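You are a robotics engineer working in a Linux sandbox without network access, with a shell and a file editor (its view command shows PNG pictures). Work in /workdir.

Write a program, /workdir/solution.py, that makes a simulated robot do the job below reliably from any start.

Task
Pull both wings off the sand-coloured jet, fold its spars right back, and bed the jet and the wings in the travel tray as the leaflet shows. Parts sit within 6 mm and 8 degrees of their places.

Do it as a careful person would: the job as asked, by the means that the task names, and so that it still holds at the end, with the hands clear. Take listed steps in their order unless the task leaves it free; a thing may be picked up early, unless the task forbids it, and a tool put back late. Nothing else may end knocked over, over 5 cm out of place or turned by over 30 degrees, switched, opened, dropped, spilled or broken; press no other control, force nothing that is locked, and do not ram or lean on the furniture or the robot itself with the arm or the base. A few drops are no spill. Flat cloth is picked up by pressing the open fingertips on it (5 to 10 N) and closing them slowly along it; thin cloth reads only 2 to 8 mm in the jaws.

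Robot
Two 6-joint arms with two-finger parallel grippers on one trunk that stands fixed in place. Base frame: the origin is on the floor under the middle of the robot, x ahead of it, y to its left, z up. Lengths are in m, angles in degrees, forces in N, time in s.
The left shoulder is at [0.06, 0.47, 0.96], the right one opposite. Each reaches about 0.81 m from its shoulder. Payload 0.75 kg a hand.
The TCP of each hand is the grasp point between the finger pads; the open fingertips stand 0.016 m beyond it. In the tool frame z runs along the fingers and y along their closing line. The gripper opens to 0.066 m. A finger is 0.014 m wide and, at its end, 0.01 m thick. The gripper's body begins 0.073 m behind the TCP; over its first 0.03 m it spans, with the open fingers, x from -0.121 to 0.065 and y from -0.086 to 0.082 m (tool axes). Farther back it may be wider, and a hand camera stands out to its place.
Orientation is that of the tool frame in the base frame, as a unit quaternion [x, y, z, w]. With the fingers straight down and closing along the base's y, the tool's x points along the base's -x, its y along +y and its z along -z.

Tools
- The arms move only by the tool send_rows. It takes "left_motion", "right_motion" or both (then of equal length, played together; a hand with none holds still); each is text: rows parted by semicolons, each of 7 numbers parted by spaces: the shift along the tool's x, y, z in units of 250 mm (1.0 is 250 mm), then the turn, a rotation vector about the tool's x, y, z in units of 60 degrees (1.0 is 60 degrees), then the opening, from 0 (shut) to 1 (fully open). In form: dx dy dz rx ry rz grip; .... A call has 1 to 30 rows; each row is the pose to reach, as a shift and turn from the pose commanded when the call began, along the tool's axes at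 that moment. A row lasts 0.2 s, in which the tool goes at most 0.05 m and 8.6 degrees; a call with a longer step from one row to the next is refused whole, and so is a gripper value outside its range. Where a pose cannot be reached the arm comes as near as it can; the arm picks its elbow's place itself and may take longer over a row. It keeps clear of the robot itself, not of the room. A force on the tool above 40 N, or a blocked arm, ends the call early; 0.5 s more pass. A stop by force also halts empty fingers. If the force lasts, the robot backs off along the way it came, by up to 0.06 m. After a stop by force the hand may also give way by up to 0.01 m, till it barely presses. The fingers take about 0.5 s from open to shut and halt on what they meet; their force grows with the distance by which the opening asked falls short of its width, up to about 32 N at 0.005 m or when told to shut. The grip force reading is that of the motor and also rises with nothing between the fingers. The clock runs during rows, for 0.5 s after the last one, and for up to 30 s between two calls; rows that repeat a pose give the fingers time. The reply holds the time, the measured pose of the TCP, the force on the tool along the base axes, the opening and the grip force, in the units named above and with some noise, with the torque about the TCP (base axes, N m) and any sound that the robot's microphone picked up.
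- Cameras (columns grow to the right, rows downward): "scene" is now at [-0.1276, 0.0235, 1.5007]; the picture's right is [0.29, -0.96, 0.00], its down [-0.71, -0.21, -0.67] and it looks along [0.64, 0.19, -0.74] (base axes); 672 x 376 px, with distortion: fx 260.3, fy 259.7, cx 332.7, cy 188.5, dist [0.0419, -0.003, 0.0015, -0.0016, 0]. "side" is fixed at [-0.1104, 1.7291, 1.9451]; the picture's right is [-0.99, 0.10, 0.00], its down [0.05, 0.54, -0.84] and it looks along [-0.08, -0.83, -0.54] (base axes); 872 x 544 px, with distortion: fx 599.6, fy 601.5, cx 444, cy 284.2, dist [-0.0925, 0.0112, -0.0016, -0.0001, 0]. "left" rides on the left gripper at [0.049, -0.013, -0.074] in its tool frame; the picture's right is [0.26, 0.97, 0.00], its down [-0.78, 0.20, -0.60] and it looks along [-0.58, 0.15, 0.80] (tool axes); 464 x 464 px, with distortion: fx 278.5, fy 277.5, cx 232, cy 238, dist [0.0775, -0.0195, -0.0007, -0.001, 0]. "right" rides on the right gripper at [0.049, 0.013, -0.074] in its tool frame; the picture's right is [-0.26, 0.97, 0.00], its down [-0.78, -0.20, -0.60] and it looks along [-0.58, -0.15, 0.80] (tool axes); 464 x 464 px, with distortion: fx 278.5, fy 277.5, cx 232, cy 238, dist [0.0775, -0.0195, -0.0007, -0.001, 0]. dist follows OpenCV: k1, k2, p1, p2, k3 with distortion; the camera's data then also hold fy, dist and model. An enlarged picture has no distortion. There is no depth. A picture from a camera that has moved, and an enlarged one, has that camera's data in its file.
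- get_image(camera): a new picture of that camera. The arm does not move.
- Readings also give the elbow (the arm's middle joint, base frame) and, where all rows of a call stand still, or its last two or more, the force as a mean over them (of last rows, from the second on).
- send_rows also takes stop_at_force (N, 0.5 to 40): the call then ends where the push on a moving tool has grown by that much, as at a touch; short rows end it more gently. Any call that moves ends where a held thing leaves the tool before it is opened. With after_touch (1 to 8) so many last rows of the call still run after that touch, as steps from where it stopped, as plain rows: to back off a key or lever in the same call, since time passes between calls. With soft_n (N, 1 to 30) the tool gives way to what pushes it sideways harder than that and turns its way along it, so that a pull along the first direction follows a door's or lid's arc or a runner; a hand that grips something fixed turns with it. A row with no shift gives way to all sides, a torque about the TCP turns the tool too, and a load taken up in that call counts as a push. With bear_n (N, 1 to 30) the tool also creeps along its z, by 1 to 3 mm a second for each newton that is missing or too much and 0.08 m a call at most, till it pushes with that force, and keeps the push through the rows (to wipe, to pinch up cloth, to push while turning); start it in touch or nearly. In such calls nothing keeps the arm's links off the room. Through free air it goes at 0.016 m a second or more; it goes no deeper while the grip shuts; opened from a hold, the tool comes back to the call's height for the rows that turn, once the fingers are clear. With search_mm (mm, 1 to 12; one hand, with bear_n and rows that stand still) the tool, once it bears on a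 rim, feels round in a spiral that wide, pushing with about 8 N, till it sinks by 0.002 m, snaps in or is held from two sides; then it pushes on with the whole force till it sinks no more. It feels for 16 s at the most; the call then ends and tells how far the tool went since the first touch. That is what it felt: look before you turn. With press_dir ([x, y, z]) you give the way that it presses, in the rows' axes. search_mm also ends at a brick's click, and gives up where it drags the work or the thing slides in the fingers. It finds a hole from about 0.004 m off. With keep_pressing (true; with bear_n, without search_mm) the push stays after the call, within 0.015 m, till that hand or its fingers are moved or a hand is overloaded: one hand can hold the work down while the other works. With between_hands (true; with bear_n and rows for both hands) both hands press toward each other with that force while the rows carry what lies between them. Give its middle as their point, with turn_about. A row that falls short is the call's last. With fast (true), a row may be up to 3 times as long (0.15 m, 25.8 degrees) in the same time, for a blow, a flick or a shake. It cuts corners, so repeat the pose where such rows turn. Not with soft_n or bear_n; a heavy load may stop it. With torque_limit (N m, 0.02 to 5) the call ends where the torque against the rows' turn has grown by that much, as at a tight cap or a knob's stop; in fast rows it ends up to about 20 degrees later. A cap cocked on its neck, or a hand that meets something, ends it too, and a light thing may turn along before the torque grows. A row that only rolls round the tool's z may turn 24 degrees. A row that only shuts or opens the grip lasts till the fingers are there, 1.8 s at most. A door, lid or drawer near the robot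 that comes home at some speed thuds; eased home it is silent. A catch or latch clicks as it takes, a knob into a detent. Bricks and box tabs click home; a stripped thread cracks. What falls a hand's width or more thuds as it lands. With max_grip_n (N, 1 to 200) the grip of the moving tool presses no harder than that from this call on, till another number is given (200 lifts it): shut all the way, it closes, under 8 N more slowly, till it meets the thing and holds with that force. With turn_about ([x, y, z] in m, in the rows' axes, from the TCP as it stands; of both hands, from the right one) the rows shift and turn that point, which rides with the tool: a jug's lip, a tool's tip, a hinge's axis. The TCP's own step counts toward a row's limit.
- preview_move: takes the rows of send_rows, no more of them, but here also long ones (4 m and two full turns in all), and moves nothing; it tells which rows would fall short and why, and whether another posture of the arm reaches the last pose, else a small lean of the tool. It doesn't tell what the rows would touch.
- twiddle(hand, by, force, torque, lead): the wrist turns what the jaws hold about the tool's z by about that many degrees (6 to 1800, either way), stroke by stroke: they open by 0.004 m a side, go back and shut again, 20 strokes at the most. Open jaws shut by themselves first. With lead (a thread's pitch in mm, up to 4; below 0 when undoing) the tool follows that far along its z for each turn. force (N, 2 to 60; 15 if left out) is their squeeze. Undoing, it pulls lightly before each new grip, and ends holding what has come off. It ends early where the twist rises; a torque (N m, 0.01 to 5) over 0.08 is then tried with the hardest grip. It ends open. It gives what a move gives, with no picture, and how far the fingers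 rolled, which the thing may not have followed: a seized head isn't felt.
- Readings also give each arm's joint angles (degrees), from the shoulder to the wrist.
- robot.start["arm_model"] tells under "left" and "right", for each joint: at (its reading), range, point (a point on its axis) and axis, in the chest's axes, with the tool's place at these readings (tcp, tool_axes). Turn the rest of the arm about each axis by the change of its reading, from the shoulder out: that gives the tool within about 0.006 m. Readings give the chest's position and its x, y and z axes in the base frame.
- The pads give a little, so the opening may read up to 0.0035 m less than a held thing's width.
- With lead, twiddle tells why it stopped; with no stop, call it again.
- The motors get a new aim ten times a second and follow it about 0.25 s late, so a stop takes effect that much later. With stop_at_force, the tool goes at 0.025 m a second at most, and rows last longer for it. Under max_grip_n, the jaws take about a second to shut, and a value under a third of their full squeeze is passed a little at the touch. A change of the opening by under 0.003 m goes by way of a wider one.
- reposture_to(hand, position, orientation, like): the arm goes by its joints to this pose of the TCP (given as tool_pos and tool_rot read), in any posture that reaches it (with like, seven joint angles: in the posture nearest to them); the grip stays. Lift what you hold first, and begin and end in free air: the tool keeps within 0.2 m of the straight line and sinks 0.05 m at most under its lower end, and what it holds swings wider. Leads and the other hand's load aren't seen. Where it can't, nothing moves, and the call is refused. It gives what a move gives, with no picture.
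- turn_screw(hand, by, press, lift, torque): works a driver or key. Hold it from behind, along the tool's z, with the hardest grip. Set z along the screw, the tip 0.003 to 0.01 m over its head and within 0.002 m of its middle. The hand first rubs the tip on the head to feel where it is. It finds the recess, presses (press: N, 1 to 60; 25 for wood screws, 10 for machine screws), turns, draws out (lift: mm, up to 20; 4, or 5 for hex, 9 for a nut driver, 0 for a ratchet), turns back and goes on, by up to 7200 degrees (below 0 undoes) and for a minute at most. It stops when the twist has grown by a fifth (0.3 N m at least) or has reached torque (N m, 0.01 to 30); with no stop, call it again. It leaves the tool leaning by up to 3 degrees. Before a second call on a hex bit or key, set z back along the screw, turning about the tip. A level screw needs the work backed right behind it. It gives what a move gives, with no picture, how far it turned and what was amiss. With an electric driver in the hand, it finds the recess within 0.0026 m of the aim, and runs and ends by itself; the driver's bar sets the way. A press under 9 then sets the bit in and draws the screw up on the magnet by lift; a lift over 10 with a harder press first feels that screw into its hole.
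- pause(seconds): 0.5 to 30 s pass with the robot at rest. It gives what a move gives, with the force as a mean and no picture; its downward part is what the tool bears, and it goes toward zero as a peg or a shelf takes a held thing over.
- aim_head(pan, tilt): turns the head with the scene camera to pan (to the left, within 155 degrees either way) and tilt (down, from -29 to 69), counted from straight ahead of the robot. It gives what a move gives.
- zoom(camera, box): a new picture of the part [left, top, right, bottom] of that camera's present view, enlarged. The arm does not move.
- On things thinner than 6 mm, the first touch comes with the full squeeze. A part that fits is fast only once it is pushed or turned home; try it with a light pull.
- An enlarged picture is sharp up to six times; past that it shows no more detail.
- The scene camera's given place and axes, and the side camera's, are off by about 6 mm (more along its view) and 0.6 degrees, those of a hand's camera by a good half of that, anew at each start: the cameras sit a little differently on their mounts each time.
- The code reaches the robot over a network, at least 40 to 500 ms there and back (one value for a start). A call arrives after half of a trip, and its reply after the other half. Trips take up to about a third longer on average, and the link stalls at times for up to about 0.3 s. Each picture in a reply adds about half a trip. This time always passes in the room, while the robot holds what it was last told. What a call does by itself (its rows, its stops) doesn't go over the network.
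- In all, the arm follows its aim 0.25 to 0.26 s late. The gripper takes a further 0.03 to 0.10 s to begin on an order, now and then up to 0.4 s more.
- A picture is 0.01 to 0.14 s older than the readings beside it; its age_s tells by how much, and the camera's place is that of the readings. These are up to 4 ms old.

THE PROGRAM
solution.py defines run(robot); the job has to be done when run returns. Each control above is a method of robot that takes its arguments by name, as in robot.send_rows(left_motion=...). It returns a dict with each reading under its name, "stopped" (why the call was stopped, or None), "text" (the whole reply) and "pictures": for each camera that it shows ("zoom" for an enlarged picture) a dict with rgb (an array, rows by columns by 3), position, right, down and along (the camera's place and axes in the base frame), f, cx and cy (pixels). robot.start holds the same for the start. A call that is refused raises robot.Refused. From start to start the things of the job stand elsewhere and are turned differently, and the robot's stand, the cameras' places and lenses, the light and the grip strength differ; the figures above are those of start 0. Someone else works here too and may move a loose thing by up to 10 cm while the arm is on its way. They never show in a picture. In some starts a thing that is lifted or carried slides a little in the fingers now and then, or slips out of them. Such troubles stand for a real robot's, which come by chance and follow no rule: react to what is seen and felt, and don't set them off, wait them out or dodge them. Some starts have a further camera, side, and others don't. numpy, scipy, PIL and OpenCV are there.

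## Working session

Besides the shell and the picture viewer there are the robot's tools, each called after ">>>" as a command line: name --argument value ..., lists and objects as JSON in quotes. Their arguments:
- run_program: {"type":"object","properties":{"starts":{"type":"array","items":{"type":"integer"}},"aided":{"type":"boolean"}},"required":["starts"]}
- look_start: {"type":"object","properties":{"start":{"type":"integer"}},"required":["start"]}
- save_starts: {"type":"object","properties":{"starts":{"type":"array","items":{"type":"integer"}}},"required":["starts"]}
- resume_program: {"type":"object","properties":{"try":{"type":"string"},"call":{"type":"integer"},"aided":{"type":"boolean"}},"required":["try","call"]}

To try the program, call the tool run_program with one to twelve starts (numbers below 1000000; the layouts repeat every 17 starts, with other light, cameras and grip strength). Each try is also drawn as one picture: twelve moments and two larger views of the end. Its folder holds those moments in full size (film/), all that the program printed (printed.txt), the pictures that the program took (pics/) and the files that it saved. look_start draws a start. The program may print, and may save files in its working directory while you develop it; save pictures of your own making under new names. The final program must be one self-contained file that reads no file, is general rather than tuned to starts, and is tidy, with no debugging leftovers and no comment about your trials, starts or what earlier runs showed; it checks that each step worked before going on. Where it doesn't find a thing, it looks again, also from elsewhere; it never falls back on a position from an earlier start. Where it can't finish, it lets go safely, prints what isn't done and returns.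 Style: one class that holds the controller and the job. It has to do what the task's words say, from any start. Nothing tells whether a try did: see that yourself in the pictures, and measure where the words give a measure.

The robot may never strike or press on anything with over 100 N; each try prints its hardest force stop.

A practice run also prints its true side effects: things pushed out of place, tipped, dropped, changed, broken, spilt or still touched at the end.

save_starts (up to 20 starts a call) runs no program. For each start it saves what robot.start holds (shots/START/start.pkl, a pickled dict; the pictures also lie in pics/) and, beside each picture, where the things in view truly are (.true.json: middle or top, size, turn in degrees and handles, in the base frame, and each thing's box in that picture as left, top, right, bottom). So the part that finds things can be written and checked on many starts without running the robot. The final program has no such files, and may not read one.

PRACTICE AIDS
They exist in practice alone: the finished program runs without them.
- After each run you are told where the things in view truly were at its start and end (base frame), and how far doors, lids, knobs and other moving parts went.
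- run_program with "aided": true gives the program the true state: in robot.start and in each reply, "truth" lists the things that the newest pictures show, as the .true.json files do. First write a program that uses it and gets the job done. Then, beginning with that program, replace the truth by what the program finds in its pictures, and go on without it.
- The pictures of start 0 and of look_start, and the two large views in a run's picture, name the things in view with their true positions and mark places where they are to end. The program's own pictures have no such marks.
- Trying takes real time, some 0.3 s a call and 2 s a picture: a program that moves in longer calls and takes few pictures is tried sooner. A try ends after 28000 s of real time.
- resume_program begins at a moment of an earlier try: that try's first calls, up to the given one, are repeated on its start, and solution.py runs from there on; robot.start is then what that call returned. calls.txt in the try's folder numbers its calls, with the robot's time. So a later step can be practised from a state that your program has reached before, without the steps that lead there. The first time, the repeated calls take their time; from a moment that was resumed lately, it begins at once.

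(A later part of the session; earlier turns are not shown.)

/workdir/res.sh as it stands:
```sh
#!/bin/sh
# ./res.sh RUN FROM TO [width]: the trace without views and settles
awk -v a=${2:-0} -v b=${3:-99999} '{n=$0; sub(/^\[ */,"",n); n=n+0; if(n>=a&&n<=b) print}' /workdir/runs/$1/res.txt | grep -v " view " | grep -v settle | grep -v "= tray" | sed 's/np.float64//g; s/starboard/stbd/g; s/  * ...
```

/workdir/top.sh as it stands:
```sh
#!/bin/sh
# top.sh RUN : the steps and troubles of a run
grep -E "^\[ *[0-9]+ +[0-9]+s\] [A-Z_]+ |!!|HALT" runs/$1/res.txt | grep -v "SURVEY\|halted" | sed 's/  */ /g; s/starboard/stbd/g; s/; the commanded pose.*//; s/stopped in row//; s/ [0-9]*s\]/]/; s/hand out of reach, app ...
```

```bash
cd /workdir && cat src/50_look.py src/60_find.py
```

```text
    # ------------------------------------------------------------ looking

    def shoot(self, camera, box=None):
        if box is None:
            return read_view(self.robot.get_image(camera=camera)["pictures"][camera])
        return read_view(self.robot.zoom(camera=camera, box=[float(v) for v in box])["pictures"]["zoom"])

    def balance(self, camera, view):
        gains = self.gains.get(camera)
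        gains = colour_gains(view) if gains is None else gains
        self.gains[camera] = gains
        develop(view, np.ones(3) if gains is None else gains)

    def screens(self, *without):
        """The things on the board, as (pose, solids) pairs."""
        things = [thing for thing in (self.tray, self.jet, *self.wings.values())
                  if thing is not None and not any(thing is other for other in without)]
        return [(thing.pose, thing.solids) for thing in things]

    def grid_screens(self):
        return self.screens(self.tray) + [(self.tray.pose, TRAY_SPACE)]

    def register(self, view, spread, lost):
        """Fit a hand's view to the board; the fit's step corrects the tool's pose. Where the view
        may be lost by a square of the grid, it is first fitted to what does not repeat."""
        pivot = shift(*view.tool[:3, 3])

        def sighted(lines, things):
            groups = visible(view, lines, np.eye(4), self.grid_screens(), within=2.3 * view.pose[2, 3])
            for thing in things:
                if thing is None or any(thing is arm.load for arm in self.arms):
                    continue
                groups += moved(thing.pose, visible(view, thing.edges, thing.pose, self.screens(), 0.5))
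            return [(view, moved(inverse(pivot), groups))]

        start = pivot
        if lost:
            marks, reach = sighted(MAT_EDGES, (self.tray, self.jet)), np.linalg.cholesky(spread[:3, :3])
            fits = [align(shift(*reach @ step) @ pivot, marks, pivot, spread, (12, 8, 5, 3))
                    for step in product(range(-3, 4), range(-3, 4), (-1.3, 0, 1.3))
                    if np.linalg.norm(step) < 3.4]
            start = max(fits, key=lambda fit: fit.score).pose
        fit = align(start, sighted(GRID + MAT_EDGES, [self.tray]), pivot, spread, (5, 3, 2))
        fit.step = gap(pivot, pivot @ inverse(fit.pose) @ pivot)
        fit.good = fit.score > 0.4 and fit.support.sum() > 25
        if lost:
            check = align(fit.pose, marks, fit.pose, 1e-6 * np.eye(6), [3])
            fit.good &= check.score > 0.5 and check.support.sum() > 40
        return fit

    def find_workplace(self):
        """Find the board with the scene camera, and register that camera to it."""
        for pan, tilt in ((0, 48), (0, 40), (15, 50), (-15, 50)):
            self.reply = self.robot.aim_head(pan=pan, tilt=tilt)
            self.wide = self.shoot("scene")
            develop(self.wide, np.ones(3))
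            rough = find_board(self.wide)
            if rough.score < 0.3:
                continue
            self.base = self.head = inverse(rough.pose)
            self.tray = new_tray(TRAY_ON_MAT)
            for spans, groups, reaches in (([(-428, 428)], MAT_EDGES, (30, 20, 14, 9, 6, 4)),
                                           ([(-10, 428), (-428, -10)], GRID + MAT_EDGES, (5, 3, 2, 2))):
                views = [self.scene_view(rectangle((-168, 168), span, 0)) for span in spans]
                sightings = [(view, visible(view, groups, np.eye(4), self.grid_screens()))
                             for view in views]
                fit = align(np.eye(4), sightings, np.eye(4), np.diag([400.0] * 3 + [2, 2, 9]), reaches)
                self.head = inverse(fit.pose) @ self.head
            if fit.score > 0.3:
                eye = self.wide.pose[:3, 3]
                level = turn("z", heading(self.head))
                self.base = shift(*place(self.head, eye) - place(level, eye)) @ level
                return fit
        raise Trouble("the board with the tray is not to be seen")

    def scene_view(self, points):
        """An enlarged picture from the scene camera that takes in these points."""
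        pixels = project(self.wide, place(inverse(self.head), points))
        size = self.wide.size
        half = size / 2 * np.clip((np.ptp(pixels, axis=0) / size).max() * 1.05, 1 / 6, 1)
        middle = np.clip((pixels.min(0) + pixels.max(0)) / 2, half, size - half)
        view = self.shoot("scene", np.r_[middle - half, middle + half])
        view.pose = self.head @ view.pose
        self.balance("scene", view)
        for arm in (self.left, self.right):
            view.screens.append((self.tool(arm), hand_solids(arm.side, round(self.width(arm)))))
        return view

    def find_fingers(self, arm, views):
        """Measure where the hand's camera sits, from the outline of the open fingers in its views."""
        sightings = [(changed(view, pose=arm.camera), finger_edges(self.width(arm))) for view in views]
        spread = np.diag([25.0] * 3 + [1e-6] * 3)
        best = max((align(shift(*start), sightings, np.eye(4), spread, (2.5, 1.5, 0.8))
                    for start in product((-8, -4, 0, 4, 8), (-6, -2, 2, 6), (-9, -3, 3, 9))),
                   key=lambda fit: fit.score)
        offset = best.pose[:3, 3] if best.score > 0.6 else (ARM_GUESS - arm.errors)[12:15]
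        arm.camera = shift(*-offset) @ arm.camera
        arm.errors[12:15] += offset
        self.learn(arm, np.eye(21)[12:15], (ARM_GUESS - arm.errors)[12:15], np.eye(3))

    def hand_view(self, arm):
        """A picture from a hand's camera, registered to the board. It also calibrates the arm."""
        view = self.shoot(arm.name)
        joints = backward(inverse(arm.shoulder) @ view.pose @ inverse(arm.mount))
        if arm.looked_from is not None:
            stays = np.r_[np.ones(15), np.exp(-np.abs(joints - arm.looked_from).sum() / 60 - 0.05)
                          * np.ones(6)]
            arm.errors = arm.errors * stays
            arm.doubt = arm.doubt * np.outer(stays, stays) + np.diag((1 - stays ** 2) * ARM_SPREAD ** 2)
        arm.looked_from = joints

        def refresh():
            view.tool = self.true_pose(arm, joints)
            view.pose = view.tool @ arm.camera
            if arm.load is not None:
                arm.load.pose = view.tool @ arm.hold
            view.screens = [(view.tool, hand_solids(arm.side, round(self.width(arm)))[:2])]
            slopes = np.array([gap(view.tool, self.true_pose(arm, joints, arm.errors + 0.01 * change))
                               for change in np.eye(21)]).T / 0.01
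            return slopes, slopes @ arm.doubt @ slopes.T

        slopes, spread = refresh()
        self.balance(arm.name, view)
        before = arm.errors, arm.doubt
        if np.trace(spread[3:, 3:]) > 1.5 ** 2:
            spin = grid_turn(view)
            if spin is not None:
                self.learn(arm, slopes[3:], spin, 0.16 * np.eye(3))
                slopes, spread = refresh()
        view.fit = self.register(view, spread, lost=np.trace(spread[:3, :3]) > 6 ** 2)
        view.sure = view.fit.good
        if view.sure:
            noise = np.linalg.inv(view.fit.told + 1e-4 * np.eye(6))
            self.learn(arm, slopes, (spread + noise) @ np.linalg.solve(spread, view.fit.step), noise)
        else:
            arm.errors, arm.doubt = before
        refresh()
        return view

    def look_around(self, arm, point, bearings=(-55, 55, 0)):
        """Views of a point by a hand's camera from several sides, with the wrist turned each time."""
        views = []
        for bearing in bearings:
            poses, costs = [], []
            for angle, spin in product((15, 30, 45, 55), range(0, 360, 30)):
                sight = -slanted(self.bearing(arm, point) + bearing * min(1, 30 / angle), angle)
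                aimed = tool_at(point - 150 * sight, sight, slanted(spin, 90)) @ turn("y", 20)
                poses.append(shift(*point - 230 * sight - place(aimed, arm.camera[:3, 3])) @ aimed)
                twist = self.joints_for(arm, poses[-1])[5]
                costs.append(self.strain(arm, poses[-1]) + abs(angle - 30) / 20
                             + abs(twist - 1.4 * bearing) / 60 + max(0, 130 - poses[-1][2, 3]) / 10)
            if np.isfinite(min(costs)):
                arm.opening = FULL_OPENING
                self.travel(arm, poses[np.argmin(costs)], height=140)
                views.append(self.hand_view(arm))
        return [view for view in views if view.sure]

    def calibrate(self, arm, point):
        """Look at the board until the arm's errors are known. Gives the views."""
        for shifted in ((0, 0, 0), (-60, 0, 0), (-40, -200 * arm.side, 0)):
            views = self.look_around(arm, point + shifted)
            if len(views) > 1:
                self.find_fingers(arm, views)
                return views
            arm.errors, arm.doubt = ARM_GUESS.copy(), np.diag(ARM_SPREAD ** 2.0)
        raise Trouble(f"the {arm.name} hand's camera does not make out the board")

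    # ------------------------------------------------------------ finding the things

    def fit(self, thing, views, spread, reaches, start=None):
        """Fit a thing to some views. It strays from where it is believed to be by the spread."""
        others, backdrops = self.screens(thing), self.screens(thing, self.tray)
        fit = Record(pose=thing.pose if start is None else start)
        for stage in (reaches[:-1], reaches[-1:]):
            own = [] if "wing" in thing.name else [(fit.pose, thing.solids)]
            sightings = [(view, visible(view, thing.edges, fit.pose, others + own, 0.5, backdrops))
                         for view in views]
            fit = align(fit.pose, sightings, thing.pose, np.diag(np.square(spread)), stage)
        fit.worth = (fit.support - 0.3).sum()
        return fit

    def find_tray(self, views):
        """Measure the tray where it was, and else look for it all over the board."""
        spread, reaches = (60, 60, 0.1, 0.05, 0.05, 20), (6, 4, 3, 2)
        best = self.fit(self.tray, views, spread, reaches)
        if best.score < 0.5:
            evidence = [(view, np.clip(view.warm, -0.4, 0.4) * unscreened(view, [])) for view in views]
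            for _, pose in search(evidence, TRAY_PLAN, TRAY_RIM - 8, 3, range(-45, 46, 3)):
                fit = self.fit(self.tray, views, spread, reaches, shift(z=-pose[2, 3]) @ pose)
                best = max(best, fit, key=lambda fit: fit.worth)
        self.tray.pose = best.pose

    def find_jet(self, views):
        """Measure the jet where it was, and else look for it all over the board."""
        def fits(pose, reaches=(9, 6, 3, 2)):
            level = shift(z=self.ground(pose[:3, 3]) - pose[2, 3]) @ levelled(pose)
            standing = self.fit(new_jet(level, self.spars), views, (15, 15, 2, 1.5, 1.5, 8), reaches)
            tipped = self.fit(new_jet(standing.pose, self.spars), views, (15, 15, 12, 8, 8, 8), (9, 6, 3, 2))
            tipped.worth *= 0.85
            return [standing, tipped]

        last, self.jet = self.jet, None
        options = fits(last.pose) if last else []
        if not options or options[0].score < 0.6:
            evidence = [(view, np.clip(2 * coloured(view, 1, self.tray.pose, []), -0.25, 1))
                        for view in views]
            for _, pose in search(evidence, JET_PLAN, 52, 4, range(0, 360, 4)):
                options += fits(pose) + fits(pose, (20, 14, 9, 6, 3, 2))
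        best = max(options, key=lambda fit: fit.worth)
        if best.score > 0.3 and best.support.sum() > 40:
            self.jet = new_jet(best.pose, self.spars)
            self.jet.score = best.score

    def measure_spars(self, views):
        jet = self.jet
        screens = self.screens(jet) + [(jet.pose, JET_SOLIDS)]

        def worth(side, angle):
            outline = moved(spar_frame(side, angle), SPAR_EDGES)
            sightings = [(view, visible(view, outline, jet.pose, screens, 0)) for view in views]
            return (align(jet.pose, sightings, jet.pose, 1e-6 * np.eye(6), [2.5]).support - 0.25).sum()

        for side in SIDES:
            angle = max(np.arange(0, SPAR_FOLD + 1, 3), key=partial(worth, side))
            angle = max(angle + np.arange(-2, 2.1, 0.5), key=partial(worth, side))
            if worth(side, angle) > 4:
                self.spars[side] = angle
        jet.solids = new_jet(jet.pose, self.spars).solids

    def find_wings(self, views, known):
        """Measure the wings where they were, and else look for them all over the board, either way
        up, the plainer one first."""
        for _ in SIDES:
            tray, others = self.tray.pose, self.screens(self.tray)
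            evidence = {face: [(view, coloured(view, face, tray, others + [(tray, mask)])) for view in views]
                        for face, mask in ((1, TRAY_WALLS), (-1, TRAY_WALLS + TRAY_PRINTS))}
            missing = sorted(SIDES.keys() - self.wings.keys())
            options = [self.weigh_wing(side, pose, True, views, evidence)
                       for side in missing for pose in self.wing_places(side, known)]
            plain = any(wing.score > 0.58 and wing.worth > 1.2 for wing in options)
            guesses = [(wing.side, wing.pose, False) for wing in known if wing.side in missing]
            guesses += [] if plain else self.wing_guesses(missing, evidence)
            options += [self.weigh_wing(*guess, views, evidence) for guess in guesses]
            best = max(options, key=lambda wing: wing.worth)
            for _ in range(2):
                if not best.level and best.score < 0.72:
                    best = max([best] + [self.weigh_wing(best.side, nudge(best.pose, step), False, views, evidence)
                                         for step in JOLTS], key=lambda wing: wing.worth)
            if best.worth > 0.25 and best.score > 0.2:
                self.wings[best.side] = best

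    def wing_places(self, side, known):
        """Where a wing may well lie level: in its bed, on its spar, or on the mat where it was."""
        poses = [self.tray.pose @ WING_BEDS[side]]
        if self.jet is not None:
            poses.append(self.jet.pose @ spar_frame(side, self.spars[side]) @ WING_ON_SPAR @ handed(side))
        for pose in (wing.pose for wing in known if wing.side == side):
            if lean(pose) < 4 and abs(pose[2, 3] - WING_ON_MAT) < 5:
                flip = turn("x", 0 if pose[2, 2] > 0 else 180)
                poses.append(shift(z=WING_ON_MAT - pose[2, 3]) @ levelled(pose) @ flip)
        return poses

    def wing_guesses(self, sides, evidence):
        """Rough poses of wings, and whether they would lie level there."""
        found = []
        for side, (face, height) in product(sides, ((1, WING_ON_MAT), (-1, WING_ON_MAT),
                                                    (1, 25), (-1, 25), (1, 48), (-1, 48))):
            flip = turn("x", 90 - 90 * face)
            outline = place(flip @ handed(side), [(x, y, 0) for x, y in WING])
            shapes = [(outline * (1.12, 1.25, 1), -0.5), (outline, 1)]
            found += [(score, side, pose @ flip) for score, pose in search(evidence[face], shapes, height, 4)]
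        guesses, top = [], max(score for score, *_ in found)
        for score, side, pose in found:
            if score > 0.5 * top and self.misfit(new_wing(side, pose)) < 22:
                guesses.append((side, pose, False))
                if pose[2, 3] == WING_ON_MAT:
                    guesses += [(side, shift(z=height) @ pose, True)
                                for height in {0.0, float(self.ground(pose[:3, 3]))}]
        return guesses

    def weigh_wing(self, side, pose, level, views, evidence):
        """A wing fitted from a guess, with what speaks for it: its colour, its edges and seams,
        and that it rests on something."""
        wing = new_wing(side, pose)
        fit = self.fit(wing, views, (10, 10, 0.5, 0.4, 0.4, 8) if level else (12, 12, 12, 10, 10, 10),
                       (8, 5, 3, 2))
        wing.pose, wing.level, wing.score = fit.pose, level, fit.score
        face = place(wing.pose @ handed(side), WING_FACE)
        cover = sum(sample(picture, project(view, face)).mean()
                    for view, picture in evidence[1 if wing.pose[2, 2] > 0 else -1])
        wing.worth = ((cover + min(fit.worth / 60, 8 * cover)) * (1.1 if level else 1)
                      / (1 + (max(0, self.misfit(wing) - 4) / 8) ** 2))
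        return wing

    def misfit(self, wing):
        """How far a wing floats clear of all things, or is sunk in them."""
        skin = skin_of(wing.pose, wing.solids)[::4]
        height = (skin[:, 2] - self.ground(skin)).min()
        room = min(clearance(pose, solids, skin) for pose, solids in self.screens(wing))
        return max(min(room, height), -height, -room - 4)

    def ground(self, points):
        """The height of what lies under points: the tray's floor, the mat, the table or nothing."""
        in_tray = (np.abs(place(inverse(self.tray.pose), points)[..., :2]) < TRAY).all(-1)
        on_mat = (np.abs(points[..., :2]) < MAT).all(-1)
        return np.select([in_tray, on_mat, points[..., 0] > TABLE_EDGE], [TRAY_FLOOR, 0.0, TABLE], -700.0)

    def follow(self, arm, thing, with_scene=False, doubt=3.0):
        """Look at a thing with a hand's camera and correct its pose, and the hold on it."""
        if thing is arm.load and self.width(arm) < 0.4 * arm.grip.width:
            arm.load = None
            raise Trouble(f"the {thing.name} slipped out of the fingers")
        views, with_scene = [self.hand_view(arm)], with_scene or thing is arm.load is self.jet
        if with_scene:
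            views.append(self.scene_view(place(thing.pose, corners_of(thing))))
        resting = thing is not arm.load and lean(thing.pose) < 1.5 and doubt <= 3
        spread = doubt * np.array([1, 1, 0.3, 0.3, 0.3, 1] if resting else [1] * 6)
        fit = self.fit(thing, views, spread, (2.5 * doubt, 4, 2.5, 1.5))
        if fit.score < 0.7:
            pivot = views[0].tool if thing is arm.load else thing.pose
            for step in JOLTS:
                start = pivot @ nudge(np.eye(4), step) @ inverse(pivot) @ thing.pose
                other = self.fit(thing, views, 3 * spread, (8, 5, 4, 2.5, 1.5), start)
                fit = other if other.worth > 1.15 * fit.worth + 2 else fit
        if fit.score < 0.42 or fit.support.sum() < 12:
            if not with_scene:
                return self.follow(arm, thing, True, doubt)
            raise Trouble(f"the {thing.name} is not where it should be")
        thing.pose = fit.pose
        if thing is arm.load:
            arm.hold = inverse(views[0].tool) @ fit.pose
        return fit

    def follow_jet(self, arm, seat):
        """Look at the jet while the held wing is pulled from its seat on it. The jet may have slid
        along, or swung about a wheel. Gives the share of the wing's way that the seat went too."""
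        jet, before = self.jet, self.jet.pose
        views = [self.hand_view(arm), self.scene_view(place(before, corners_of(jet)))]
        way = arm.load.pose[:3, 3] - place(before, seat)
        starts = [shift(*part * way) @ before for part in np.linspace(0, 1, 5)]
        for wheel, part in product(place(before, WHEELS), (0.5, 1)):
            lever = (place(before, seat) - wheel) * (1, 1, 0)
            swing = np.degrees(np.cross(lever, part * way) / max(lever @ lever, 60.0 ** 2))
            starts.append(nudge(shift(*wheel), np.r_[0, 0, 0, swing]) @ shift(*-wheel) @ before)
        jet.pose = max((self.fit(jet, views, (30, 30, 5, 4, 4, 10), (9, 6, 3, 2), start) for start in starts),
                       key=lambda fit: fit.worth).pose
        return (place(jet.pose, seat) - place(before, seat)) @ way / (way @ way)

    def follow_tray(self):
        """Look whether the tray was moved. Gives by how much."""
        before = self.tray.pose
        self.find_tray([self.scene_view(rectangle((-200, 230), (-440, 20), 20))])
        if (apart(before, self.tray.pose) < (3, 1)).all():
            self.tray.pose = before
        return self.tray.pose @ inverse(before)

    def overview(self):
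        """Park the arms and take enlarged pictures of both halves of the board."""
        for arm in self.arms:
            self.park(arm)
        views = [self.scene_view(rectangle((-200, 230), span, 20)) for span in ((-30, 470), (-440, 20))]
        self.follow_board(views)
        return views

    def follow_board(self, views):
        """The board lies loose, and the tray rides on it. Where they have slid, the working frame
        goes with them."""
        def fit(start, groups, reaches):
            sightings = [(view, visible(view, groups, start, self.grid_screens())) for view in views]
            return align(start, sightings, start, np.diag([400, 400, 1e-3, 1e-4, 1e-4, 9]), reaches)

        self.find_tray(views)
        rough = fit(self.tray.pose @ inverse(TRAY_ON_MAT), MAT_EDGES, (20, 14, 9, 6, 4))
        here, there = (fit(start, GRID + MAT_EDGES, (3, 2, 2)) for start in (np.eye(4), rough.pose))
        best = there if there.score > 1.1 * here.score else here
        slide = apart(np.eye(4), best.pose)
        if best.score > 0.4 and (slide > (1, 0.2)).any():
            back = inverse(best.pose)
            self.head, self.base = back @ self.head, back @ self.base
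            for each in (self.tray, *views):
                each.pose = back @ each.pose
            for arm in self.arms:
                arm.doubt[:2, :2] += min(slide[0], 6) ** 2 * np.eye(2)

    def start_up(self):
        for arm in self.arms:
            self.begin(arm)
        self.find_workplace()
        self.find_things(self.overview())
        self.calibrate(self.right, self.tray.pose[:3, 3] + (-20, 60, 0))
        self.park(self.right)
        return self.calibrate(self.left, np.array([0.0, 230, 0]))

    def find_things(self, views, earlier=()):
        known, self.wings = [*self.wings.values(), *earlier], {}
        self.find_tray(views)
        self.find_jet(views)
        if self.jet is not None:
            self.measure_spars(views)
        self.find_wings(views, known)

    def survey(self, views=()):
        """Find all things anew. The scene camera cannot tell how high a wing lies, so a hand's
        camera looks too unless the wing lies level where it was believed to be, and at the jet if
        that shows badly. For a missing thing it looks somewhere else each time."""
        last, views = self.wings, self.overview() + list(views)
        self.find_things(views)
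        strays = {side: apart(last[side].pose, self.wings[side].pose)
                  if side in last and side in self.wings else np.full(2, np.inf) for side in SIDES}
        things = [wing for side, wing in self.wings.items()
                  if not wing.level or wing.score < 0.5 or (strays[side] > (8, 4)).any()]
        things += [wing for side, wing in last.items() if strays[side][0] > 110]
        if self.jet is not None and (len(self.wings) < 2 or lean(self.jet.pose) > 6
                                     or self.jet.score < 0.5 or views[0].dazzled):
            things.append(self.jet)
        points = [thing.pose[:3, 3] for thing in things]
        if self.jet is None or len(self.wings) < 2 or self.searches:
            points.append(LOOKOUTS[self.searches % len(LOOKOUTS)])
        views = views[:2]
        for point in points:
            arm = self.left if place(inverse(self.base), point)[1] > 0 else self.right
            self.clear_the_way(arm)
            views += self.look_around(arm, point, (-55, 55))
        if points:
            self.find_things(views, last.values())
        self.searches = self.searches + 1 if self.jet is None or len(self.wings) < 2 else 0
```

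```bash
cd /workdir && ./res.sh 052_start170 404 570 175
```

```text
[404 1340s] = jet [-34.3 317.6 -0.3] h-55.5 t0.1 | err [-1.4 0.7 -0.3] dh0.5 tt0
[404 1340s] = stbd wing [9.8 215.7 6.2] h-47.3 t17.0 | err [-0.2 0.7 0.2] dh-2.3 tt18 level0 sc0.74 w4.42
[404 1340s] = port wing [-110.9 167.4 2.9] h-7.2 t0.2 | err [0.1 0.4 -0.1] dh-0.2 tt0 level1 sc0.87 w3.92
[404 1340s] = spars {-1: (48.0), 1: (48.5)} [48.0, 48.0] ['the jet is not in its bed', 'the port wing is not in its bed', 'the stbd wing is not in its bed']
[404 1340s] STOW jet
[404 1340s] plan jet left (0, -1, 45, -1) -> [-20. 80. 0.] h-75 t0 0.6s
[404 1340s] PICK left jet (0, -1, 45, -1)
[407 1353s] follow 0.86 n153 step[5.1 -0.1 4.5 0.1 -0.9 -0.3] jet [-29.2 317.5 4.2] h-55.8 t0.9 | err [3. 0.5 4.2] dh0.2 tt0
[409 1356s] follow 0.83 n78 step[-0.1 -0. -0.2 -0. -0.2 -0. ] jet [-29.4 317.5 4. ] h-55.9 t1.1 | err [2.6 0.5 4. ] dh0.1 tt0
[417 1370s] jaws 0.0 -> 2.2 gf 29.0 tool [-165.2 261.8 61.6] F[0.9 -0.8 0. ]
[417 1370s] SET_JET_DOWN left .
[417 1370s] LIFT left 18.02874888991021
[420 1372s] follow 0.88 n140 step[-5.7 -0.7 13.1 0.3 0.1 0.5] jet [-35.1 316.8 17.1] h-55.4 t1.1 | err [-2. 0.5 0.1] dh-0.4 tt1
[423 1374s] follow 0.88 n134 step[4.4 2.5 2.9 -0.4 1.4 -0.3] jet [-30.7 319.3 20. ] h-55.6 t0.4 | err [-2.4 0.4 1. ] dh0.4 tt0
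[426 1380s] follow 0.88 n177 step[9.5 -171.3 -1.3 0.2 0.3 -14.1] jet [-21.2 148. 18.7] h-69.7 t0.7 | err [-1.6 0.9 0.7] dh0.3 tt0
[429 1383s] follow 0.86 n176 step[0.6 -67.3 1.2 -0.3 -0.3 -5.2] jet [-20.5 80.8 19.8] h-74.9 t0.3 | err [-1.3 0.8 -0.2] dh0.1 tt0
[432 1390s] RELEASE left 60
[433 1391s] jaws 21.9 -> 22.1 gf 0.1 tool [-161.9 72.6 62.5] F[0.1 -2.3 -1.1]
[435 1396s] SURVEY .
[446 1429s] = jet [-18.4 78.4 -0. ] h-75.8 t0.2 | err [-1.3 0.2 -0. ] dh0.2 tt0
[446 1429s] = stbd wing [13.2 218.1 2.8] h-57.6 t0.0 | err [0.2 1.1 -0.2] dh0.4 tt0 level1 sc0.79 w7.35
[446 1429s] = port wing [-111. 167.3 3. ] h-7.1 t0.2 | err [-0. 0.3 0. ] dh-0.1 tt0 level1 sc0.84 w6.30
[446 1429s] = spars {-1: (48.5), 1: (48.0)} [48.0, 48.0] ['the jet is not in its bed', 'the port wing is not in its bed', 'the stbd wing is not in its bed']
[446 1429s] STOW jet
[446 1429s] plan jet right (0, 1, 35, -1) -> [-19.7 -214.9 7.1] h-0 t0 0.2s
[449 1443s] PICK right jet (0, 1, 35, -1)
[451 1449s] follow 0.91 n109 step[1.2 -0.9 -0.9 -0.3 -0.4 -0. ] jet [-17.2 77.5 -0.9] h-75.8 t0.3 | err [-0.4 -0.4 -0.9] dh0.2 tt0
[453 1451s] follow 0.92 n46 step[0.4 -0. 0.1 0.1 0.1 -0.1] jet [-16.8 77.5 -0.8] h-75.9 t0.2 | err [0. -0.5 -0.8] dh0.1 tt0
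[460 1464s] jaws 0.0 -> 2.0 gf 29.4 tool [-147.3 14.5 60.3] F[-0.2 -0.2 -0.4]
[460 1464s] SET_JET_DOWN right .
[460 1464s] LIFT right 20
[463 1466s] follow 0.93 n237 step[-0.7 -0.4 17.3 0. -0.8 -0.1] jet [-17.5 77.1 16.6] h-76.1 t1.0 | err [-1.4 0.1 -0.5] dh-0.1 tt1
[467 1470s] follow 0.95 n224 step[0.4 1.9 32.4 0.3 0.9 0.2] jet [-17.1 79. 48.9] h-75.9 t0.3 | err [-1.1 0.8 -0.1] dh0.1 tt0
[470 1475s] follow 0.93 n302 step[12.1 -49.5 -20.2 -4.1 7.9 22.6] jet [-5. 29.5 28.7] h-53.3 t8.7 | err [-0.9 0.1 0.1] dh-0.3 tt9
[471 1478s] HALT right ["right hand out of reach, approached as far as the arm can: row 5 (row 5: the arm can't take that pose from this posture; short by 0.004 m and 2.0 degr
[471 1478s] !! Trouble the right arm halted: out of reach
[471 1478s] RECOVER
[472 1479s] HALT right ["right hand out of reach, approached as far as the arm can: row 5 (row 5: the arm can't take that pose from this posture; short by 0.003 m and 1.0 degr
[472 1479s] RELEASE right
[473 1481s] jaws 22.0 -> 22.1 gf 0.0 tool [-81.8 -85.4 107.7] F[-0.1 -1.6 -0.9]
[475 1485s] SURVEY .
[479 1491s] = jet [18.3 27.9 0.3] h-49.7 t3.1 | err [3.9 -0.8 -4.7] dh0.3 tt4
[479 1491s] = port wing [-110.6 167.6 2.5] h-7.1 t0.1 | err [0.4 0.6 -0.5] dh-0.1 tt0 level1 sc0.94 w2.94
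[479 1491s] = stbd wing [13.4 218.3 2.5] h-57.6 t0.2 | err [0.4 1.3 -0.5] dh0.4 tt0 level1 sc0.82 w2.63
[479 1491s] = spars {-1: (48.0), 1: (47.5)} [48.0, 47.4] ['the jet is not in its bed', 'the port wing is not in its bed', 'the stbd wing is not in its bed']
[479 1491s] STOW jet
[479 1491s] plan jet right (0, -1, 35, -1) -> [-19.6 -214.8 7.1] h-0 t0 0.1s
[479 1491s] PICK right jet (0, -1, 35, -1)
[481 1498s] follow 0.90 n114 step[-4. 0.2 4. -0.2 0.3 -0.2] jet [14.3 28. 4.4] h-49.9 t3.4 | err [0.2 -0.5 -0.7] dh0.1 tt4
[483 1501s] follow 0.88 n47 step[-0.7 0.2 0.5 -0. 0.1 0.2] jet [13.6 28.2 4.9] h-49.7 t3.4 | err [-0.5 -0.3 -0.2] dh0.3 tt4
[487 1508s] jaws 0.0 -> 2.1 gf 29.2 tool [-108.8 -38.7 74.4] F[0.4 -0.4 0.1]
[487 1508s] SET_JET_DOWN right .
[487 1508s] !! Trouble there is no room to carry the jet
[487 1508s] RECOVER
[488 1510s] RELEASE right
[489 1511s] jaws 22.1 -> 22.0 gf 0.1 tool [-108.8 -38.7 74.6] F[-0.1 0.3 0.2]
[491 1515s] SURVEY .
[495 1522s] = jet [19.1 31. 0.3] h-49.0 t3.1 | err [3.7 -0.6 -4.7] dh-0.0 tt4
[495 1522s] = port wing [-110.6 167.6 2.5] h-7.1 t0.1 | err [0.4 0.6 -0.5] dh-0.1 tt0 level1 sc0.94 w2.94
[495 1522s] = stbd wing [13.4 218.3 2.5] h-57.6 t0.2 | err [0.4 1.3 -0.5] dh0.4 tt0 level1 sc0.82 w2.63
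[495 1522s] = spars {-1: (48.0), 1: (47.0)} [48.0, 47.1] ['the stbd spar is not folded', 'the jet is not in its bed', 'the port wing is not in its bed', 'the stbd wing is not 
[495 1522s] FOLD 1
[497 1530s] follow 0.99 n20 step[-3. 0.4 0.6 -0.3 -1.6 -0.4] jet [16.1 31.4 0.9] h-49.4 t1.6 | err [-0.6 0. -4.1] dh-0.4 tt4
[498 1531s] jaws 0.0 -> 0.0 gf 22.7 tool [25.6 -113.7 116. ] F[0.8 0.6 -0.4]
[504 1546s] SURVEY .
[508 1553s] = jet [18.9 30.8 0.3] h-49.7 t3.1 | err [3.5 0.1 -4.8] dh0.3 tt4
[508 1553s] = port wing [-110.6 167.6 2.5] h-7.1 t0.1 | err [0.4 0.6 -0.5] dh-0.1 tt0 level1 sc0.94 w2.94
[508 1553s] = stbd wing [13.4 218.3 2.5] h-57.6 t0.2 | err [0.4 1.3 -0.5] dh0.4 tt0 level1 sc0.82 w2.63
[508 1553s] = spars {-1: (48.0), 1: (47.5)} [48.0, 48.0] ['the jet is not in its bed', 'the port wing is not in its bed', 'the stbd wing is not in its bed']
[508 1553s] STOW jet
[508 1553s] plan jet right (0, -1, 20, -1) -> [-19.7 -214.8 7.1] h-0 t0 0.2s
[508 1553s] PICK right jet (0, -1, 20, -1)
[510 1560s] follow 0.96 n108 step[-4.3 0.3 3.8 -0.2 0.3 0. ] jet [14.6 31.1 4.1] h-49.7 t3.4 | err [-0.5 0.6 -1. ] dh0.3 tt4
[512 1562s] follow 0.91 n73 step[-0.4 0.4 0.7 0. -0.1 0.2] jet [14.2 31.5 4.8] h-49.6 t3.3 | err [-1. 1. -0.2] dh0.4 tt4
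[515 1568s] jaws 0.0 -> 2.1 gf 28.9 tool [-110.2 -38.5 74.5] F[0.4 1.5 0.3]
[515 1568s] SET_JET_DOWN right .
[515 1568s] LIFT right 20
[518 1570s] follow 0.89 n168 step[-1.2 -3.2 13.3 0.1 -1.7 0.5] jet [13. 28.4 18.1] h-49.0 t1.7 | err [0.4 -0.2 -0.9] dh0.0 tt2
[522 1574s] follow 0.86 n160 step[-3.2 3.3 26.7 -0.4 -0.1 -0.2] jet [9.8 31.7 44.8] h-49.2 t1.7 | err [-0.9 -0.6 -0.2] dh-0.2 tt2
[525 1579s] follow 0.94 n274 step[-5.4 -105. 0.1 0.2 -0.5 22.2] jet [4.4 -73.4 45. ] h-27.0 t1.2 | err [-0.2 -1.4 -0. ] dh-0.0 tt1
[528 1583s] follow 0.95 n287 step[-5.5 -43. 0.9 0.8 -0.3 9. ] jet [-1.1 -116.4 45.9] h-18.1 t0.4 | err [-0. -1.1 -0.1] dh-0.1 tt0
[531 1586s] follow 0.93 n284 step[-9.8 -48.6 0.1 -0.2 0. 9.2] jet [-11. -165. 45.9] h-8.8 t0.6 | err [0.1 -1.5 -0.1] dh0.2 tt1
[534 1590s] follow 0.90 n278 step[-11.7 -53.1 -1.1 -0.3 0. 8.9] jet [-22.6 -218.1 44.9] h0.1 t0.9 | err [0.3 -2.3 -0.1] dh0.1 tt1
[535 1590s] HOVER right . 14 1.5
[543 1601s] follow 0.94 n287 step[1.6 0.8 -25.2 -0.3 0.2 -0.4] jet [-21.1 -217.3 19.7] h-0.3 t1.3 | err [0.1 -2.2 0.7] dh-0.3 tt1
[549 1609s] follow 0.93 n285 step[1.4 1. 0.2 0.2 -0.1 -0.3] jet [-19.6 -216.3 19.9] h-0.6 t1.0 | err [-0.5 -2.4 -0.1] dh0.4 tt1
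[553 1612s] follow 0.92 n285 step[-1.7 0.6 0.8 0.5 0.2 0.3] jet [-21.3 -215.7 20.7] h-0.2 t0.6 | err [-0.1 -2.2 0.7] dh-0.2 tt1
[557 1616s] follow 0.92 n282 step[0.5 -1. -0.2 -0.2 -0.2 0. ] jet [-20.8 -216.6 20.4] h-0.2 t0.8 | err [0.3 -2. 0.4] dh-0.2 tt1
[560 1619s] follow 0.92 n286 step[0.9 1.2 1.3 0.4 -0.1 -0.2] jet [-19.9 -215.5 21.7] h-0.4 t0.3 | err [0. -2.2 -0.3] dh-0.4 tt0
[562 1623s] RELEASE right 60
[563 1624s] jaws 21.9 -> 21.7 gf 0.0 tool [-51.1 -358.2 70.2] F[-0.5 -0.2 -1.5]
[565 1629s] SURVEY .
[569 1636s] = jet [-19.8 -215.4 6.5] h-0.7 t0.1 | err [-0.7 -1.4 0.5] dh0.3 tt0
[569 1636s] = port wing [-110.6 167.6 2.5] h-7.1 t0.1 | err [0.4 0.6 -0.5] dh-0.1 tt0 level1 sc0.94 w2.94
[569 1636s] = stbd wing [13.4 218.3 2.5] h-57.6 t0.2 | err [0.4 1.3 -0.5] dh0.4 tt0 level1 sc0.82 w2.63
[569 1636s] = spars {-1: (48.5), 1: (48.0)} [48.0, 48.0] ['the port wing is not in its bed', 'the stbd wing is not in its bed']
[569 1636s] STOW port wing
[569 1636s] plan port wing left (-1, -8, 0, -1) -> [-120. 80. 2.5] h-105 t0 0.9s
[569 1636s] PICK left port wing (-1, -8, 0, -1)
```

```bash
cd /workdir && cat dev/expbase.py | head -120; cat dev/full.py; grep -n "^\[ *47[0-3] " runs/052_start170/res.txt | cut -c1-400
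```

```text
# ======== development only
import pickle
np.set_printoptions(precision=1, suppress=True, linewidth=200)
class Spy:
    def __init__(s, robot): s._r=robot; s.start=robot.start; s.Refused=robot.Refused; s.truth={}; s.note(robot.start); s.n=0
    def note(s, r):
        t=r.get('truth')
        if t: s.truth.update({x['name']:x for x in (t if isinstance(t,list) else t['things'])})
    def __getattr__(s, k):
        def f(**kw):
            r=getattr(s._r,k)(**kw); s.note(r); s.n+=1
            if r.get('stopped'): print('   STOPPED',s.n,k,r['stopped'],file=getattr(s,'__dict__').get('out'))
            if 'sound' in r.get('text',''): print('   SOUND',s.n,[l for l in r['text'].split('\n') if 'sound' in l],file=s.__dict__.get('out'))
            return r
        return f
class Exp(JetPacker):
    def __init__(s, robot):
        s.log=[]; s.moves=[]; super().__init__(Spy(robot))
    def B(s): return np.array(s.robot.truth['travel board']['centre'])*1e3+[0,0,3]
    def tr(s, name):
        t=[v for k,v in s.robot.truth.items() if name in k][0]
        return np.array(t['centre'])*1e3-s.B(), t.get('yaw',0)+90, t.get('tilt',0), t.get('now')
    def tpose(s, name):
        c,yaw,_,_=s.tr(name)
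        if name=='jet': c[2]-=50
        return shift(*c)@turn('z',yaw)
    def say(s, tag, arm=None):
        o=f'[{s.robot.n}] {tag}'
        if arm: T=s.tool(arm); o+=f' tool {T[:3,3]} F {s.force(arm)} w {s.width(arm):.1f} gf {s.reply[arm.name+"_gripper_force"]}'
        for k,t in s.robot.truth.items():
            if 'spar' in k: o+=f' | {k[0]}spar {t["now"]}'
            elif 'sand' in k: o+=f' | {k[14]} {np.round(np.array(t["centre"])*1e3-s.B()).astype(int)} {t["yaw"]+90:.0f} t{t["tilt"]}'
        print(o)
    def keep(s, view, tag):
        s.log.append(dict(tag=tag,n=s.robot.n,truth=dict(s.robot.truth),rgb=view.rgb.astype(np.uint8),pose=view.pose,focus=view.focus,middle=view.middle,bend=view.bend,tool=getattr(view,'tool',None),read={k:v for k,v in s.reply.items() if k not in('pictures','text','truth')},tools=[s.tool(s.left),s.tool(s.right)]))
        return view
    def look(s, arm, tag):
        v=s.keep(s.hand_view(arm),tag); print(f'   look {len(s.log)-1} {tag} {v.fit.score:.2f} n{v.fit.support.sum():.0f}',v.fit.step); return v
    def scene(s, c, r, tag):
        return s.keep(s.scene_view(np.array(c)+[[x*r,y*r,0] for x in(-1,1) for y in(-1,1)]),tag)
    def save(s): pickle.dump(s.log,open('log.pkl','wb')); pickle.dump(s.moves,open('moves.pkl','wb'))
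    def play(s, arm, aims, **k):
        a0=arm.aim; r0=s.reading(arm); ok=super().play(arm,aims,**k); J=lambda T: backward(inverse(arm.shoulder)@T)
        s.moves.append(dict(n=s.robot.n,arm=arm.name,aim0=J(a0),aim=J(arm.aim),read0=J(r0),read=s.joints(arm),rows=len(aims),F=s.force(arm),A=arm.aim,R=s.reading(arm))); return ok
def run(robot):
    e=Exp(robot)
    try: experiment(e)
    finally: e.save()

import time, traceback
class Full(Exp):
    def __init__(s, robot):
        s.out=open('res.txt','w'); s.depth=0; s.t0=time.time(); s.lastview=None; super().__init__(robot); s.robot.out=s.out
    def w(s,*a): print(f'[{s.robot.n:3d} {s.reply.get("t",0):5.0f}s]','  '*s.depth+' '.join(str(x) for x in a),file=s.out,flush=True)
    def name_of(s,th): return {'jet':'sand-coloured jet','tray':'travel tray'}.get(th.name,'sand-coloured '+th.name)
    def cmp(s,th):
        if th is None: return 'none'
        b=f'{th.name} {th.pose[:3,3]} h{heading(th.pose):.1f} t{np.degrees(np.arccos(np.clip(th.pose[2,2],-1,1))):.1f}'
        t=s.robot.truth.get(s.name_of(th))
        if not t or 'travel board' not in s.robot.truth: return b
        c=np.array(t['centre'])*1e3-s.B(); mid=place(th.pose,(0,0,50)) if th.name=='jet' else th.pose[:3,3]+(0,0,13.5*(th.name=='tray'))
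        return b+f' | err {mid-c} dh{(heading(th.pose)-t["yaw"]-90+180)%360-180:.1f} tt{t["tilt"]}'
    def shoot(s,camera,box=None):
        v=super().shoot(camera,box); v.cam=camera; return v
    def hand_view(s,arm):
        v=super().hand_view(arm); s.keep(v,arm.name); s.state()
        s.w(f'view {len(s.log)-1} {arm.name} {"ok" if v.sure else "UNSURE"} {v.fit.score:.2f} n{v.fit.support.sum():.0f}',v.fit.step); return v
    def scene_view(s,p):
        v=super().scene_view(p); s.keep(v,'scene'); s.state(); return v
    def state(s):
        s.log[-1]['things']={t.name:t.pose.copy() for t in (s.tray,s.jet,*s.wings.values()) if t is not None}; s.log[-1]['spars']=dict(s.spars); s.log[-1]['gains']=dict(s.gains)
        s.log[-1]['loads']=[a.load and a.load.name for a in s.arms]
    def play(s,arm,aims,**k):
        h=super().play(arm,aims,**k)
        if h: s.w('HALT',arm.name,[l for l in s.reply['text'].split('\n') if 'reach' in l or 'stopped' in l],s.force(arm))
        return h
    def follow(s,arm,thing,*a,**k):
        before=thing.pose
        try: f=super().follow(arm,thing,*a,**k)
        except Trouble: s.w('follow FAILED',s.cmp(thing)); raise
        s.log[-1]['after']=(thing.name,thing.pose.copy())
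        s.w(f'follow {f.score:.2f} n{f.support.sum():.0f} step{gap(before,thing.pose)}',s.cmp(thing)); return f
    def follow_jet(s,*a):
        r=super().follow_jet(*a); s.w(f'jet came along {r:.2f}',s.cmp(s.jet)); return r
    def settle(s,arm,pose,*a,**k):
        n=s.robot.n; d=super().settle(arm,pose,*a,**k); s.w(f'settle {pose[:3,3]} x{s.robot.n-n} miss {gap(pose,s.tool(arm))} F{s.force(arm)}'); return d
    def set_jaws(s,arm,o,**k):
        r=super().set_jaws(arm,o,**k); s.w(f'jaws {o:.1f} -> {r:.1f} gf {s.reply[arm.name+"_gripper_force"]} tool {s.tool(arm)[:3,3]} F{s.force(arm)}'); return r
    def snap(s):
        d={k:v for k,v in vars(s).items() if k not in('robot','reply','log','moves','out','lastview','depth','t0','start_up')}
        d['wide']=Record(**{k:v for k,v in vars(s.wide).items() if k in('pose','focus','middle','bend','size')}); d['truth']=s.robot.truth
        pickle.dump(d,open(f'state_{s.robot.n}.pkl','wb'))
    def take_step(s): s.snap(); return super().take_step()
    def survey(s,*a,**k):
        s.snap(); r=super().survey(*a,**k)
        for th in (s.tray,s.jet,*s.wings.values()): s.w('  =',s.cmp(th),*([f'level{th.level:d} sc{th.score:.2f} w{th.worth:.2f}'] if th is not None and 'wing' in th.name else []))
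        s.w('  = spars',s.spars,[s.robot.truth.get(n+' stub spar',{}).get('now') for n in ('port','starboard')],s.undone()); return r
    def plan(s,thing,*a,**k):
        t=time.process_time(); arm,grip,goal=super().plan(thing,*a,**k)
        s.w(f'plan {thing.name} {arm.name} {grip.key} -> {goal[:3,3]} h{heading(goal):.0f} t{lean(goal):.0f} {time.process_time()-t:.1f}s'); return arm,grip,goal
def _trace(name):
    def f(s,*a,**k):
        d=lambda x: getattr(x,'name',None) or getattr(x,'key',None) or (x if np.ndim(x)==0 else '.')
        s.w(name.upper(),*[d(x) for x in a]); s.depth+=1
        try: return getattr(super(Traced,s),name)(*a,**k)
        except Trouble as e:
            if not hasattr(e,'told'): e.told=1; s.w('!!',type(e).__name__,e)
            raise
        finally: s.depth-=1
    f.__name__=name; return f
class Traced(Full): pass
for _n in TRACED if 'TRACED' in globals() else 'start_up survey calibrate pick release lift hover set_wing_down set_jet_down take_off lay_aside bring_jet_nearer bring_jet_between centre pry hold_jet work_loose fold drag turn_over stow recover push_off nudge_home'.split():
    if hasattr(JetPacker,_n): setattr(Traced,_n,_trace(_n))
def run(robot):
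    if 'STATE' in globals():
        import base64,zlib
        e=Traced.__new__(Traced); e.out=open('res.txt','w'); e.depth=0; e.t0=time.time(); e.log=[]; e.moves=[]; e.robot=Spy(robot); e.robot.out=e.out; e.reply=robot.start; e.robot.n=CALL
        d=pickle.loads(zlib.decompress(base64.b64decode(STATE))); e.robot.truth=d.pop('truth'); e.tight=set(); e.eased=set(); e.searches=0; vars(e).update(d); e.start_up=lambda: []
    else: e=Traced(robot)
    try: (experiment if 'experiment' in globals() else Traced.work)(e)
    except BaseException: traceback.print_exc(file=e.out); raise
    finally: e.w('end; wall %.0f cpu %.0f'%(time.time()-e.t0,time.process_time())); print('calls',e.robot.n,'wall %.0f cpu %.0f'%(time.time()-e.t0,time.process_time())); e.save()
313:[470  1475s]     follow 0.93 n302 step[ 12.1 -49.5 -20.2  -4.1   7.9  22.6] jet [-5.  29.5 28.7] h-53.3 t8.7 | err [-0.9  0.1  0.1] dh-0.3 tt9
314:[471  1478s]     HALT right ["right hand out of reach, approached as far as the arm can: row 5 (row 5: the arm can't take that pose from this posture; short by 0.004 m and 2.0 degrees)"] [ 4.6  3.4 -5.2]
315:[471  1478s]     !! Trouble the right arm halted: out of reach
316:[471  1478s] RECOVER
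317:[472  1479s]   HALT right ["right hand out of reach, approached as far as the arm can: row 5 (row 5: the arm can't take that pose from this posture; short by 0.003 m and 1.0 degrees)"] [-0.9 -0.6 -1. ]
318:[472  1479s]   RELEASE right
319:[473  1481s]     jaws 22.0 -> 22.1 gf 0.0 tool [-81.8 -85.4 107.7] F[-0.1 -1.6 -0.9]
```

```bash
cd /workdir && python3 - <<'E'
import pickle,numpy as np
np.set_printoptions(precision=1,suppress=True,linewidth=200)
M=pickle.load(open('runs/052_start170/moves.pkl','rb'))
for m in M:
    if 458<=m['n']<=474: print(m['n'],m['arm'],m['rows'],'aim',m['aim'],'read',m['read'],'F',m['F'])
E
grep -h "OOR\|out of reach" runs/04[5-9]_*/res.txt runs/05*/res.txt | grep HALT | sed 's/.*HALT//; s/row [0-9]*/row/g; s/[0-9.]* m and [0-9.]* deg.*//' | sort | uniq -c
```

```text
458 right 7 aim [ 65.3  38.1  86.5 -44.2  34.5  91.8] read [ 65.5  39.6  86.8 -44.1  34.8  92. ] F [-0.6 -1.6 -0.2]
459 right 5 aim [ 65.2  38.   86.6 -44.2  34.4  91.8] read [ 65.4  39.3  87.2 -44.2  34.4  92.3] F [-0.6 -1.   0.4]
460 right 2 aim [ 65.2  38.   86.6 -44.2  34.4  91.8] read [ 65.4  39.3  87.1 -44.4  34.4  92.5] F [-0.2 -0.2 -0.4]
461 right 8 aim [ 65.3  35.7  86.4 -41.9  36.2  89.2] read [ 65.4  37.5  86.6 -41.4  36.6  89.2] F [ 0.7  2.1 -2.9]
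464 right 8 aim [ 64.8  32.7  84.6 -35.6  40.   82.2] read [ 64.8  34.3  85.4 -35.3  40.1  82.4] F [ 0.5  1.1 -3.5]
465 right 5 aim [ 64.8  32.5  84.5 -35.6  40.   82.1] read [ 64.8  34.2  84.8 -35.3  40.1  82. ] F [ 0.7  2.5 -2.2]
468 right 15 aim [ 48.1  23.6 100.9  -3.2  20.6  23. ] read [ 48.3  25.  101.1  -3.6  21.1  23.6] F [ 0.9  0.5 -2.2]
471 right 18 aim [ 46.6  22.9 109.9 -10.1   5.9  26.2] read [ 46.6  22.9 109.9 -10.1   5.9  26.2] F [ 4.6  3.4 -5.2]
472 right 11 aim [ 46.2  23.8 110.4 -22.9   2.1  38.9] read [ 46.2  23.8 110.4 -22.5   2.1  38.5] F [-0.9 -0.6 -1. ]
473 right 2 aim [ 46.2  23.8 110.4 -22.9   2.1  38.9] read [ 46.1  23.8 110.5 -37.2   2.   53.2] F [-0.1 -1.6 -0.9]
474 right 7 aim [ 46.1  20.2 111.8 -12.    2.5  27.6] read [ 46.7  20.5 111.9 -33.4   2.4  49. ] F [ 0.4  0.8 -0.3]
      1  left ['left hand out of reach, approached as far as the arm can: row (row: joint 2 at its end (1 is at the shoulder); short by 
      1  left ['left hand out of reach, approached as far as the arm can: row (row: joint 2, 5 at its end (1 is at the shoulder); short by 
      1  left ['left hand out of reach, approached as far as the arm can: row (row: joint 5 at its end (1 is at the shoulder); short by 
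      7  left ['left hand out of reach, approached as far as the arm can: row (row: the arm would meet the other arm; short by 
      2  right ["right hand out of reach, approached as far as the arm can: row (row: the arm can't take that pose from this posture; short by 
      1  right ['right hand out of reach, approached as far as the arm can: row (row: joint 2 at its end (1 is at the shoulder); short by 
```

```bash
cd /workdir && for s in 115 48 130; do echo "== $s"; ./top.sh 051_start$s 90; done
```

```text
== 115
[ 46] FOLD -1 [ 66] FOLD 1 [ 87] STOW jet [143] STOW jet [223] STOW stbd wing [234] HALT left [' 11 (left hand): the held thing left the tool [247] STOW stbd wing [270] STOW stbd wing [333] STOW stbd wing [378] STOW port wing [412] STOW port wing [488] STOW port wing [542] LAY_ASIDE stbd wing [573] DRAG stbd wing [591] STOW stbd wing [661] STOW stbd wing [731] STOW stbd wing 
== 48
[ 98] TAKE_OFF stbd wing [ 98] !! NoWay no way was found to move the stbd wing [ 98] FOLD -1 [155] FOLD 1 [214] FOLD 1 [275] STOW jet [291] !! Trouble the jet is not where it should be [343] STOW jet [366] !! Trouble the jet is not where it should be [416] STOW jet [531] STOW stbd wing [579] STOW stbd wing [675] STOW port wing [746] STOW port wing 
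== 130
[ 45] TAKE_OFF stbd wing [ 45] !! NoWay no way was found to move the stbd wing [ 45] BRING_JET_NEARER stbd wing [ 89] TAKE_OFF stbd wing [103] !! Trouble the stbd wing sits tight [118] WORK_LOOSE stbd wing [118] !! NoWay the hands cannot both get at the jet [118] BRING_JET_BETWEEN stbd wing [172] WORK_LOOSE stbd wing [187] !! Trouble the stbd wing is not where it should be [220] TAKE_OFF stbd wing [220] !! NoWay no way was found to move the stbd wing [220] FOLD -1 [250] TAKE_OFF stbd wing [250] !! NoWay no way was found to move the stbd wing [250] FOLD 1 [285] TAKE_OFF stbd wing [285] !! NoWay no way was found to move the stbd wing [285] STOW jet [328] STOW jet [398] STOW stbd wing [406] !! Trouble the fingers missed the stbd wing [427] STOW stbd wing [436] !! Trouble the fingers missed the stbd wing [457] STOW stbd wing [484] STOW stbd wing [521] STOW port wing [546] STOW port wing 
```

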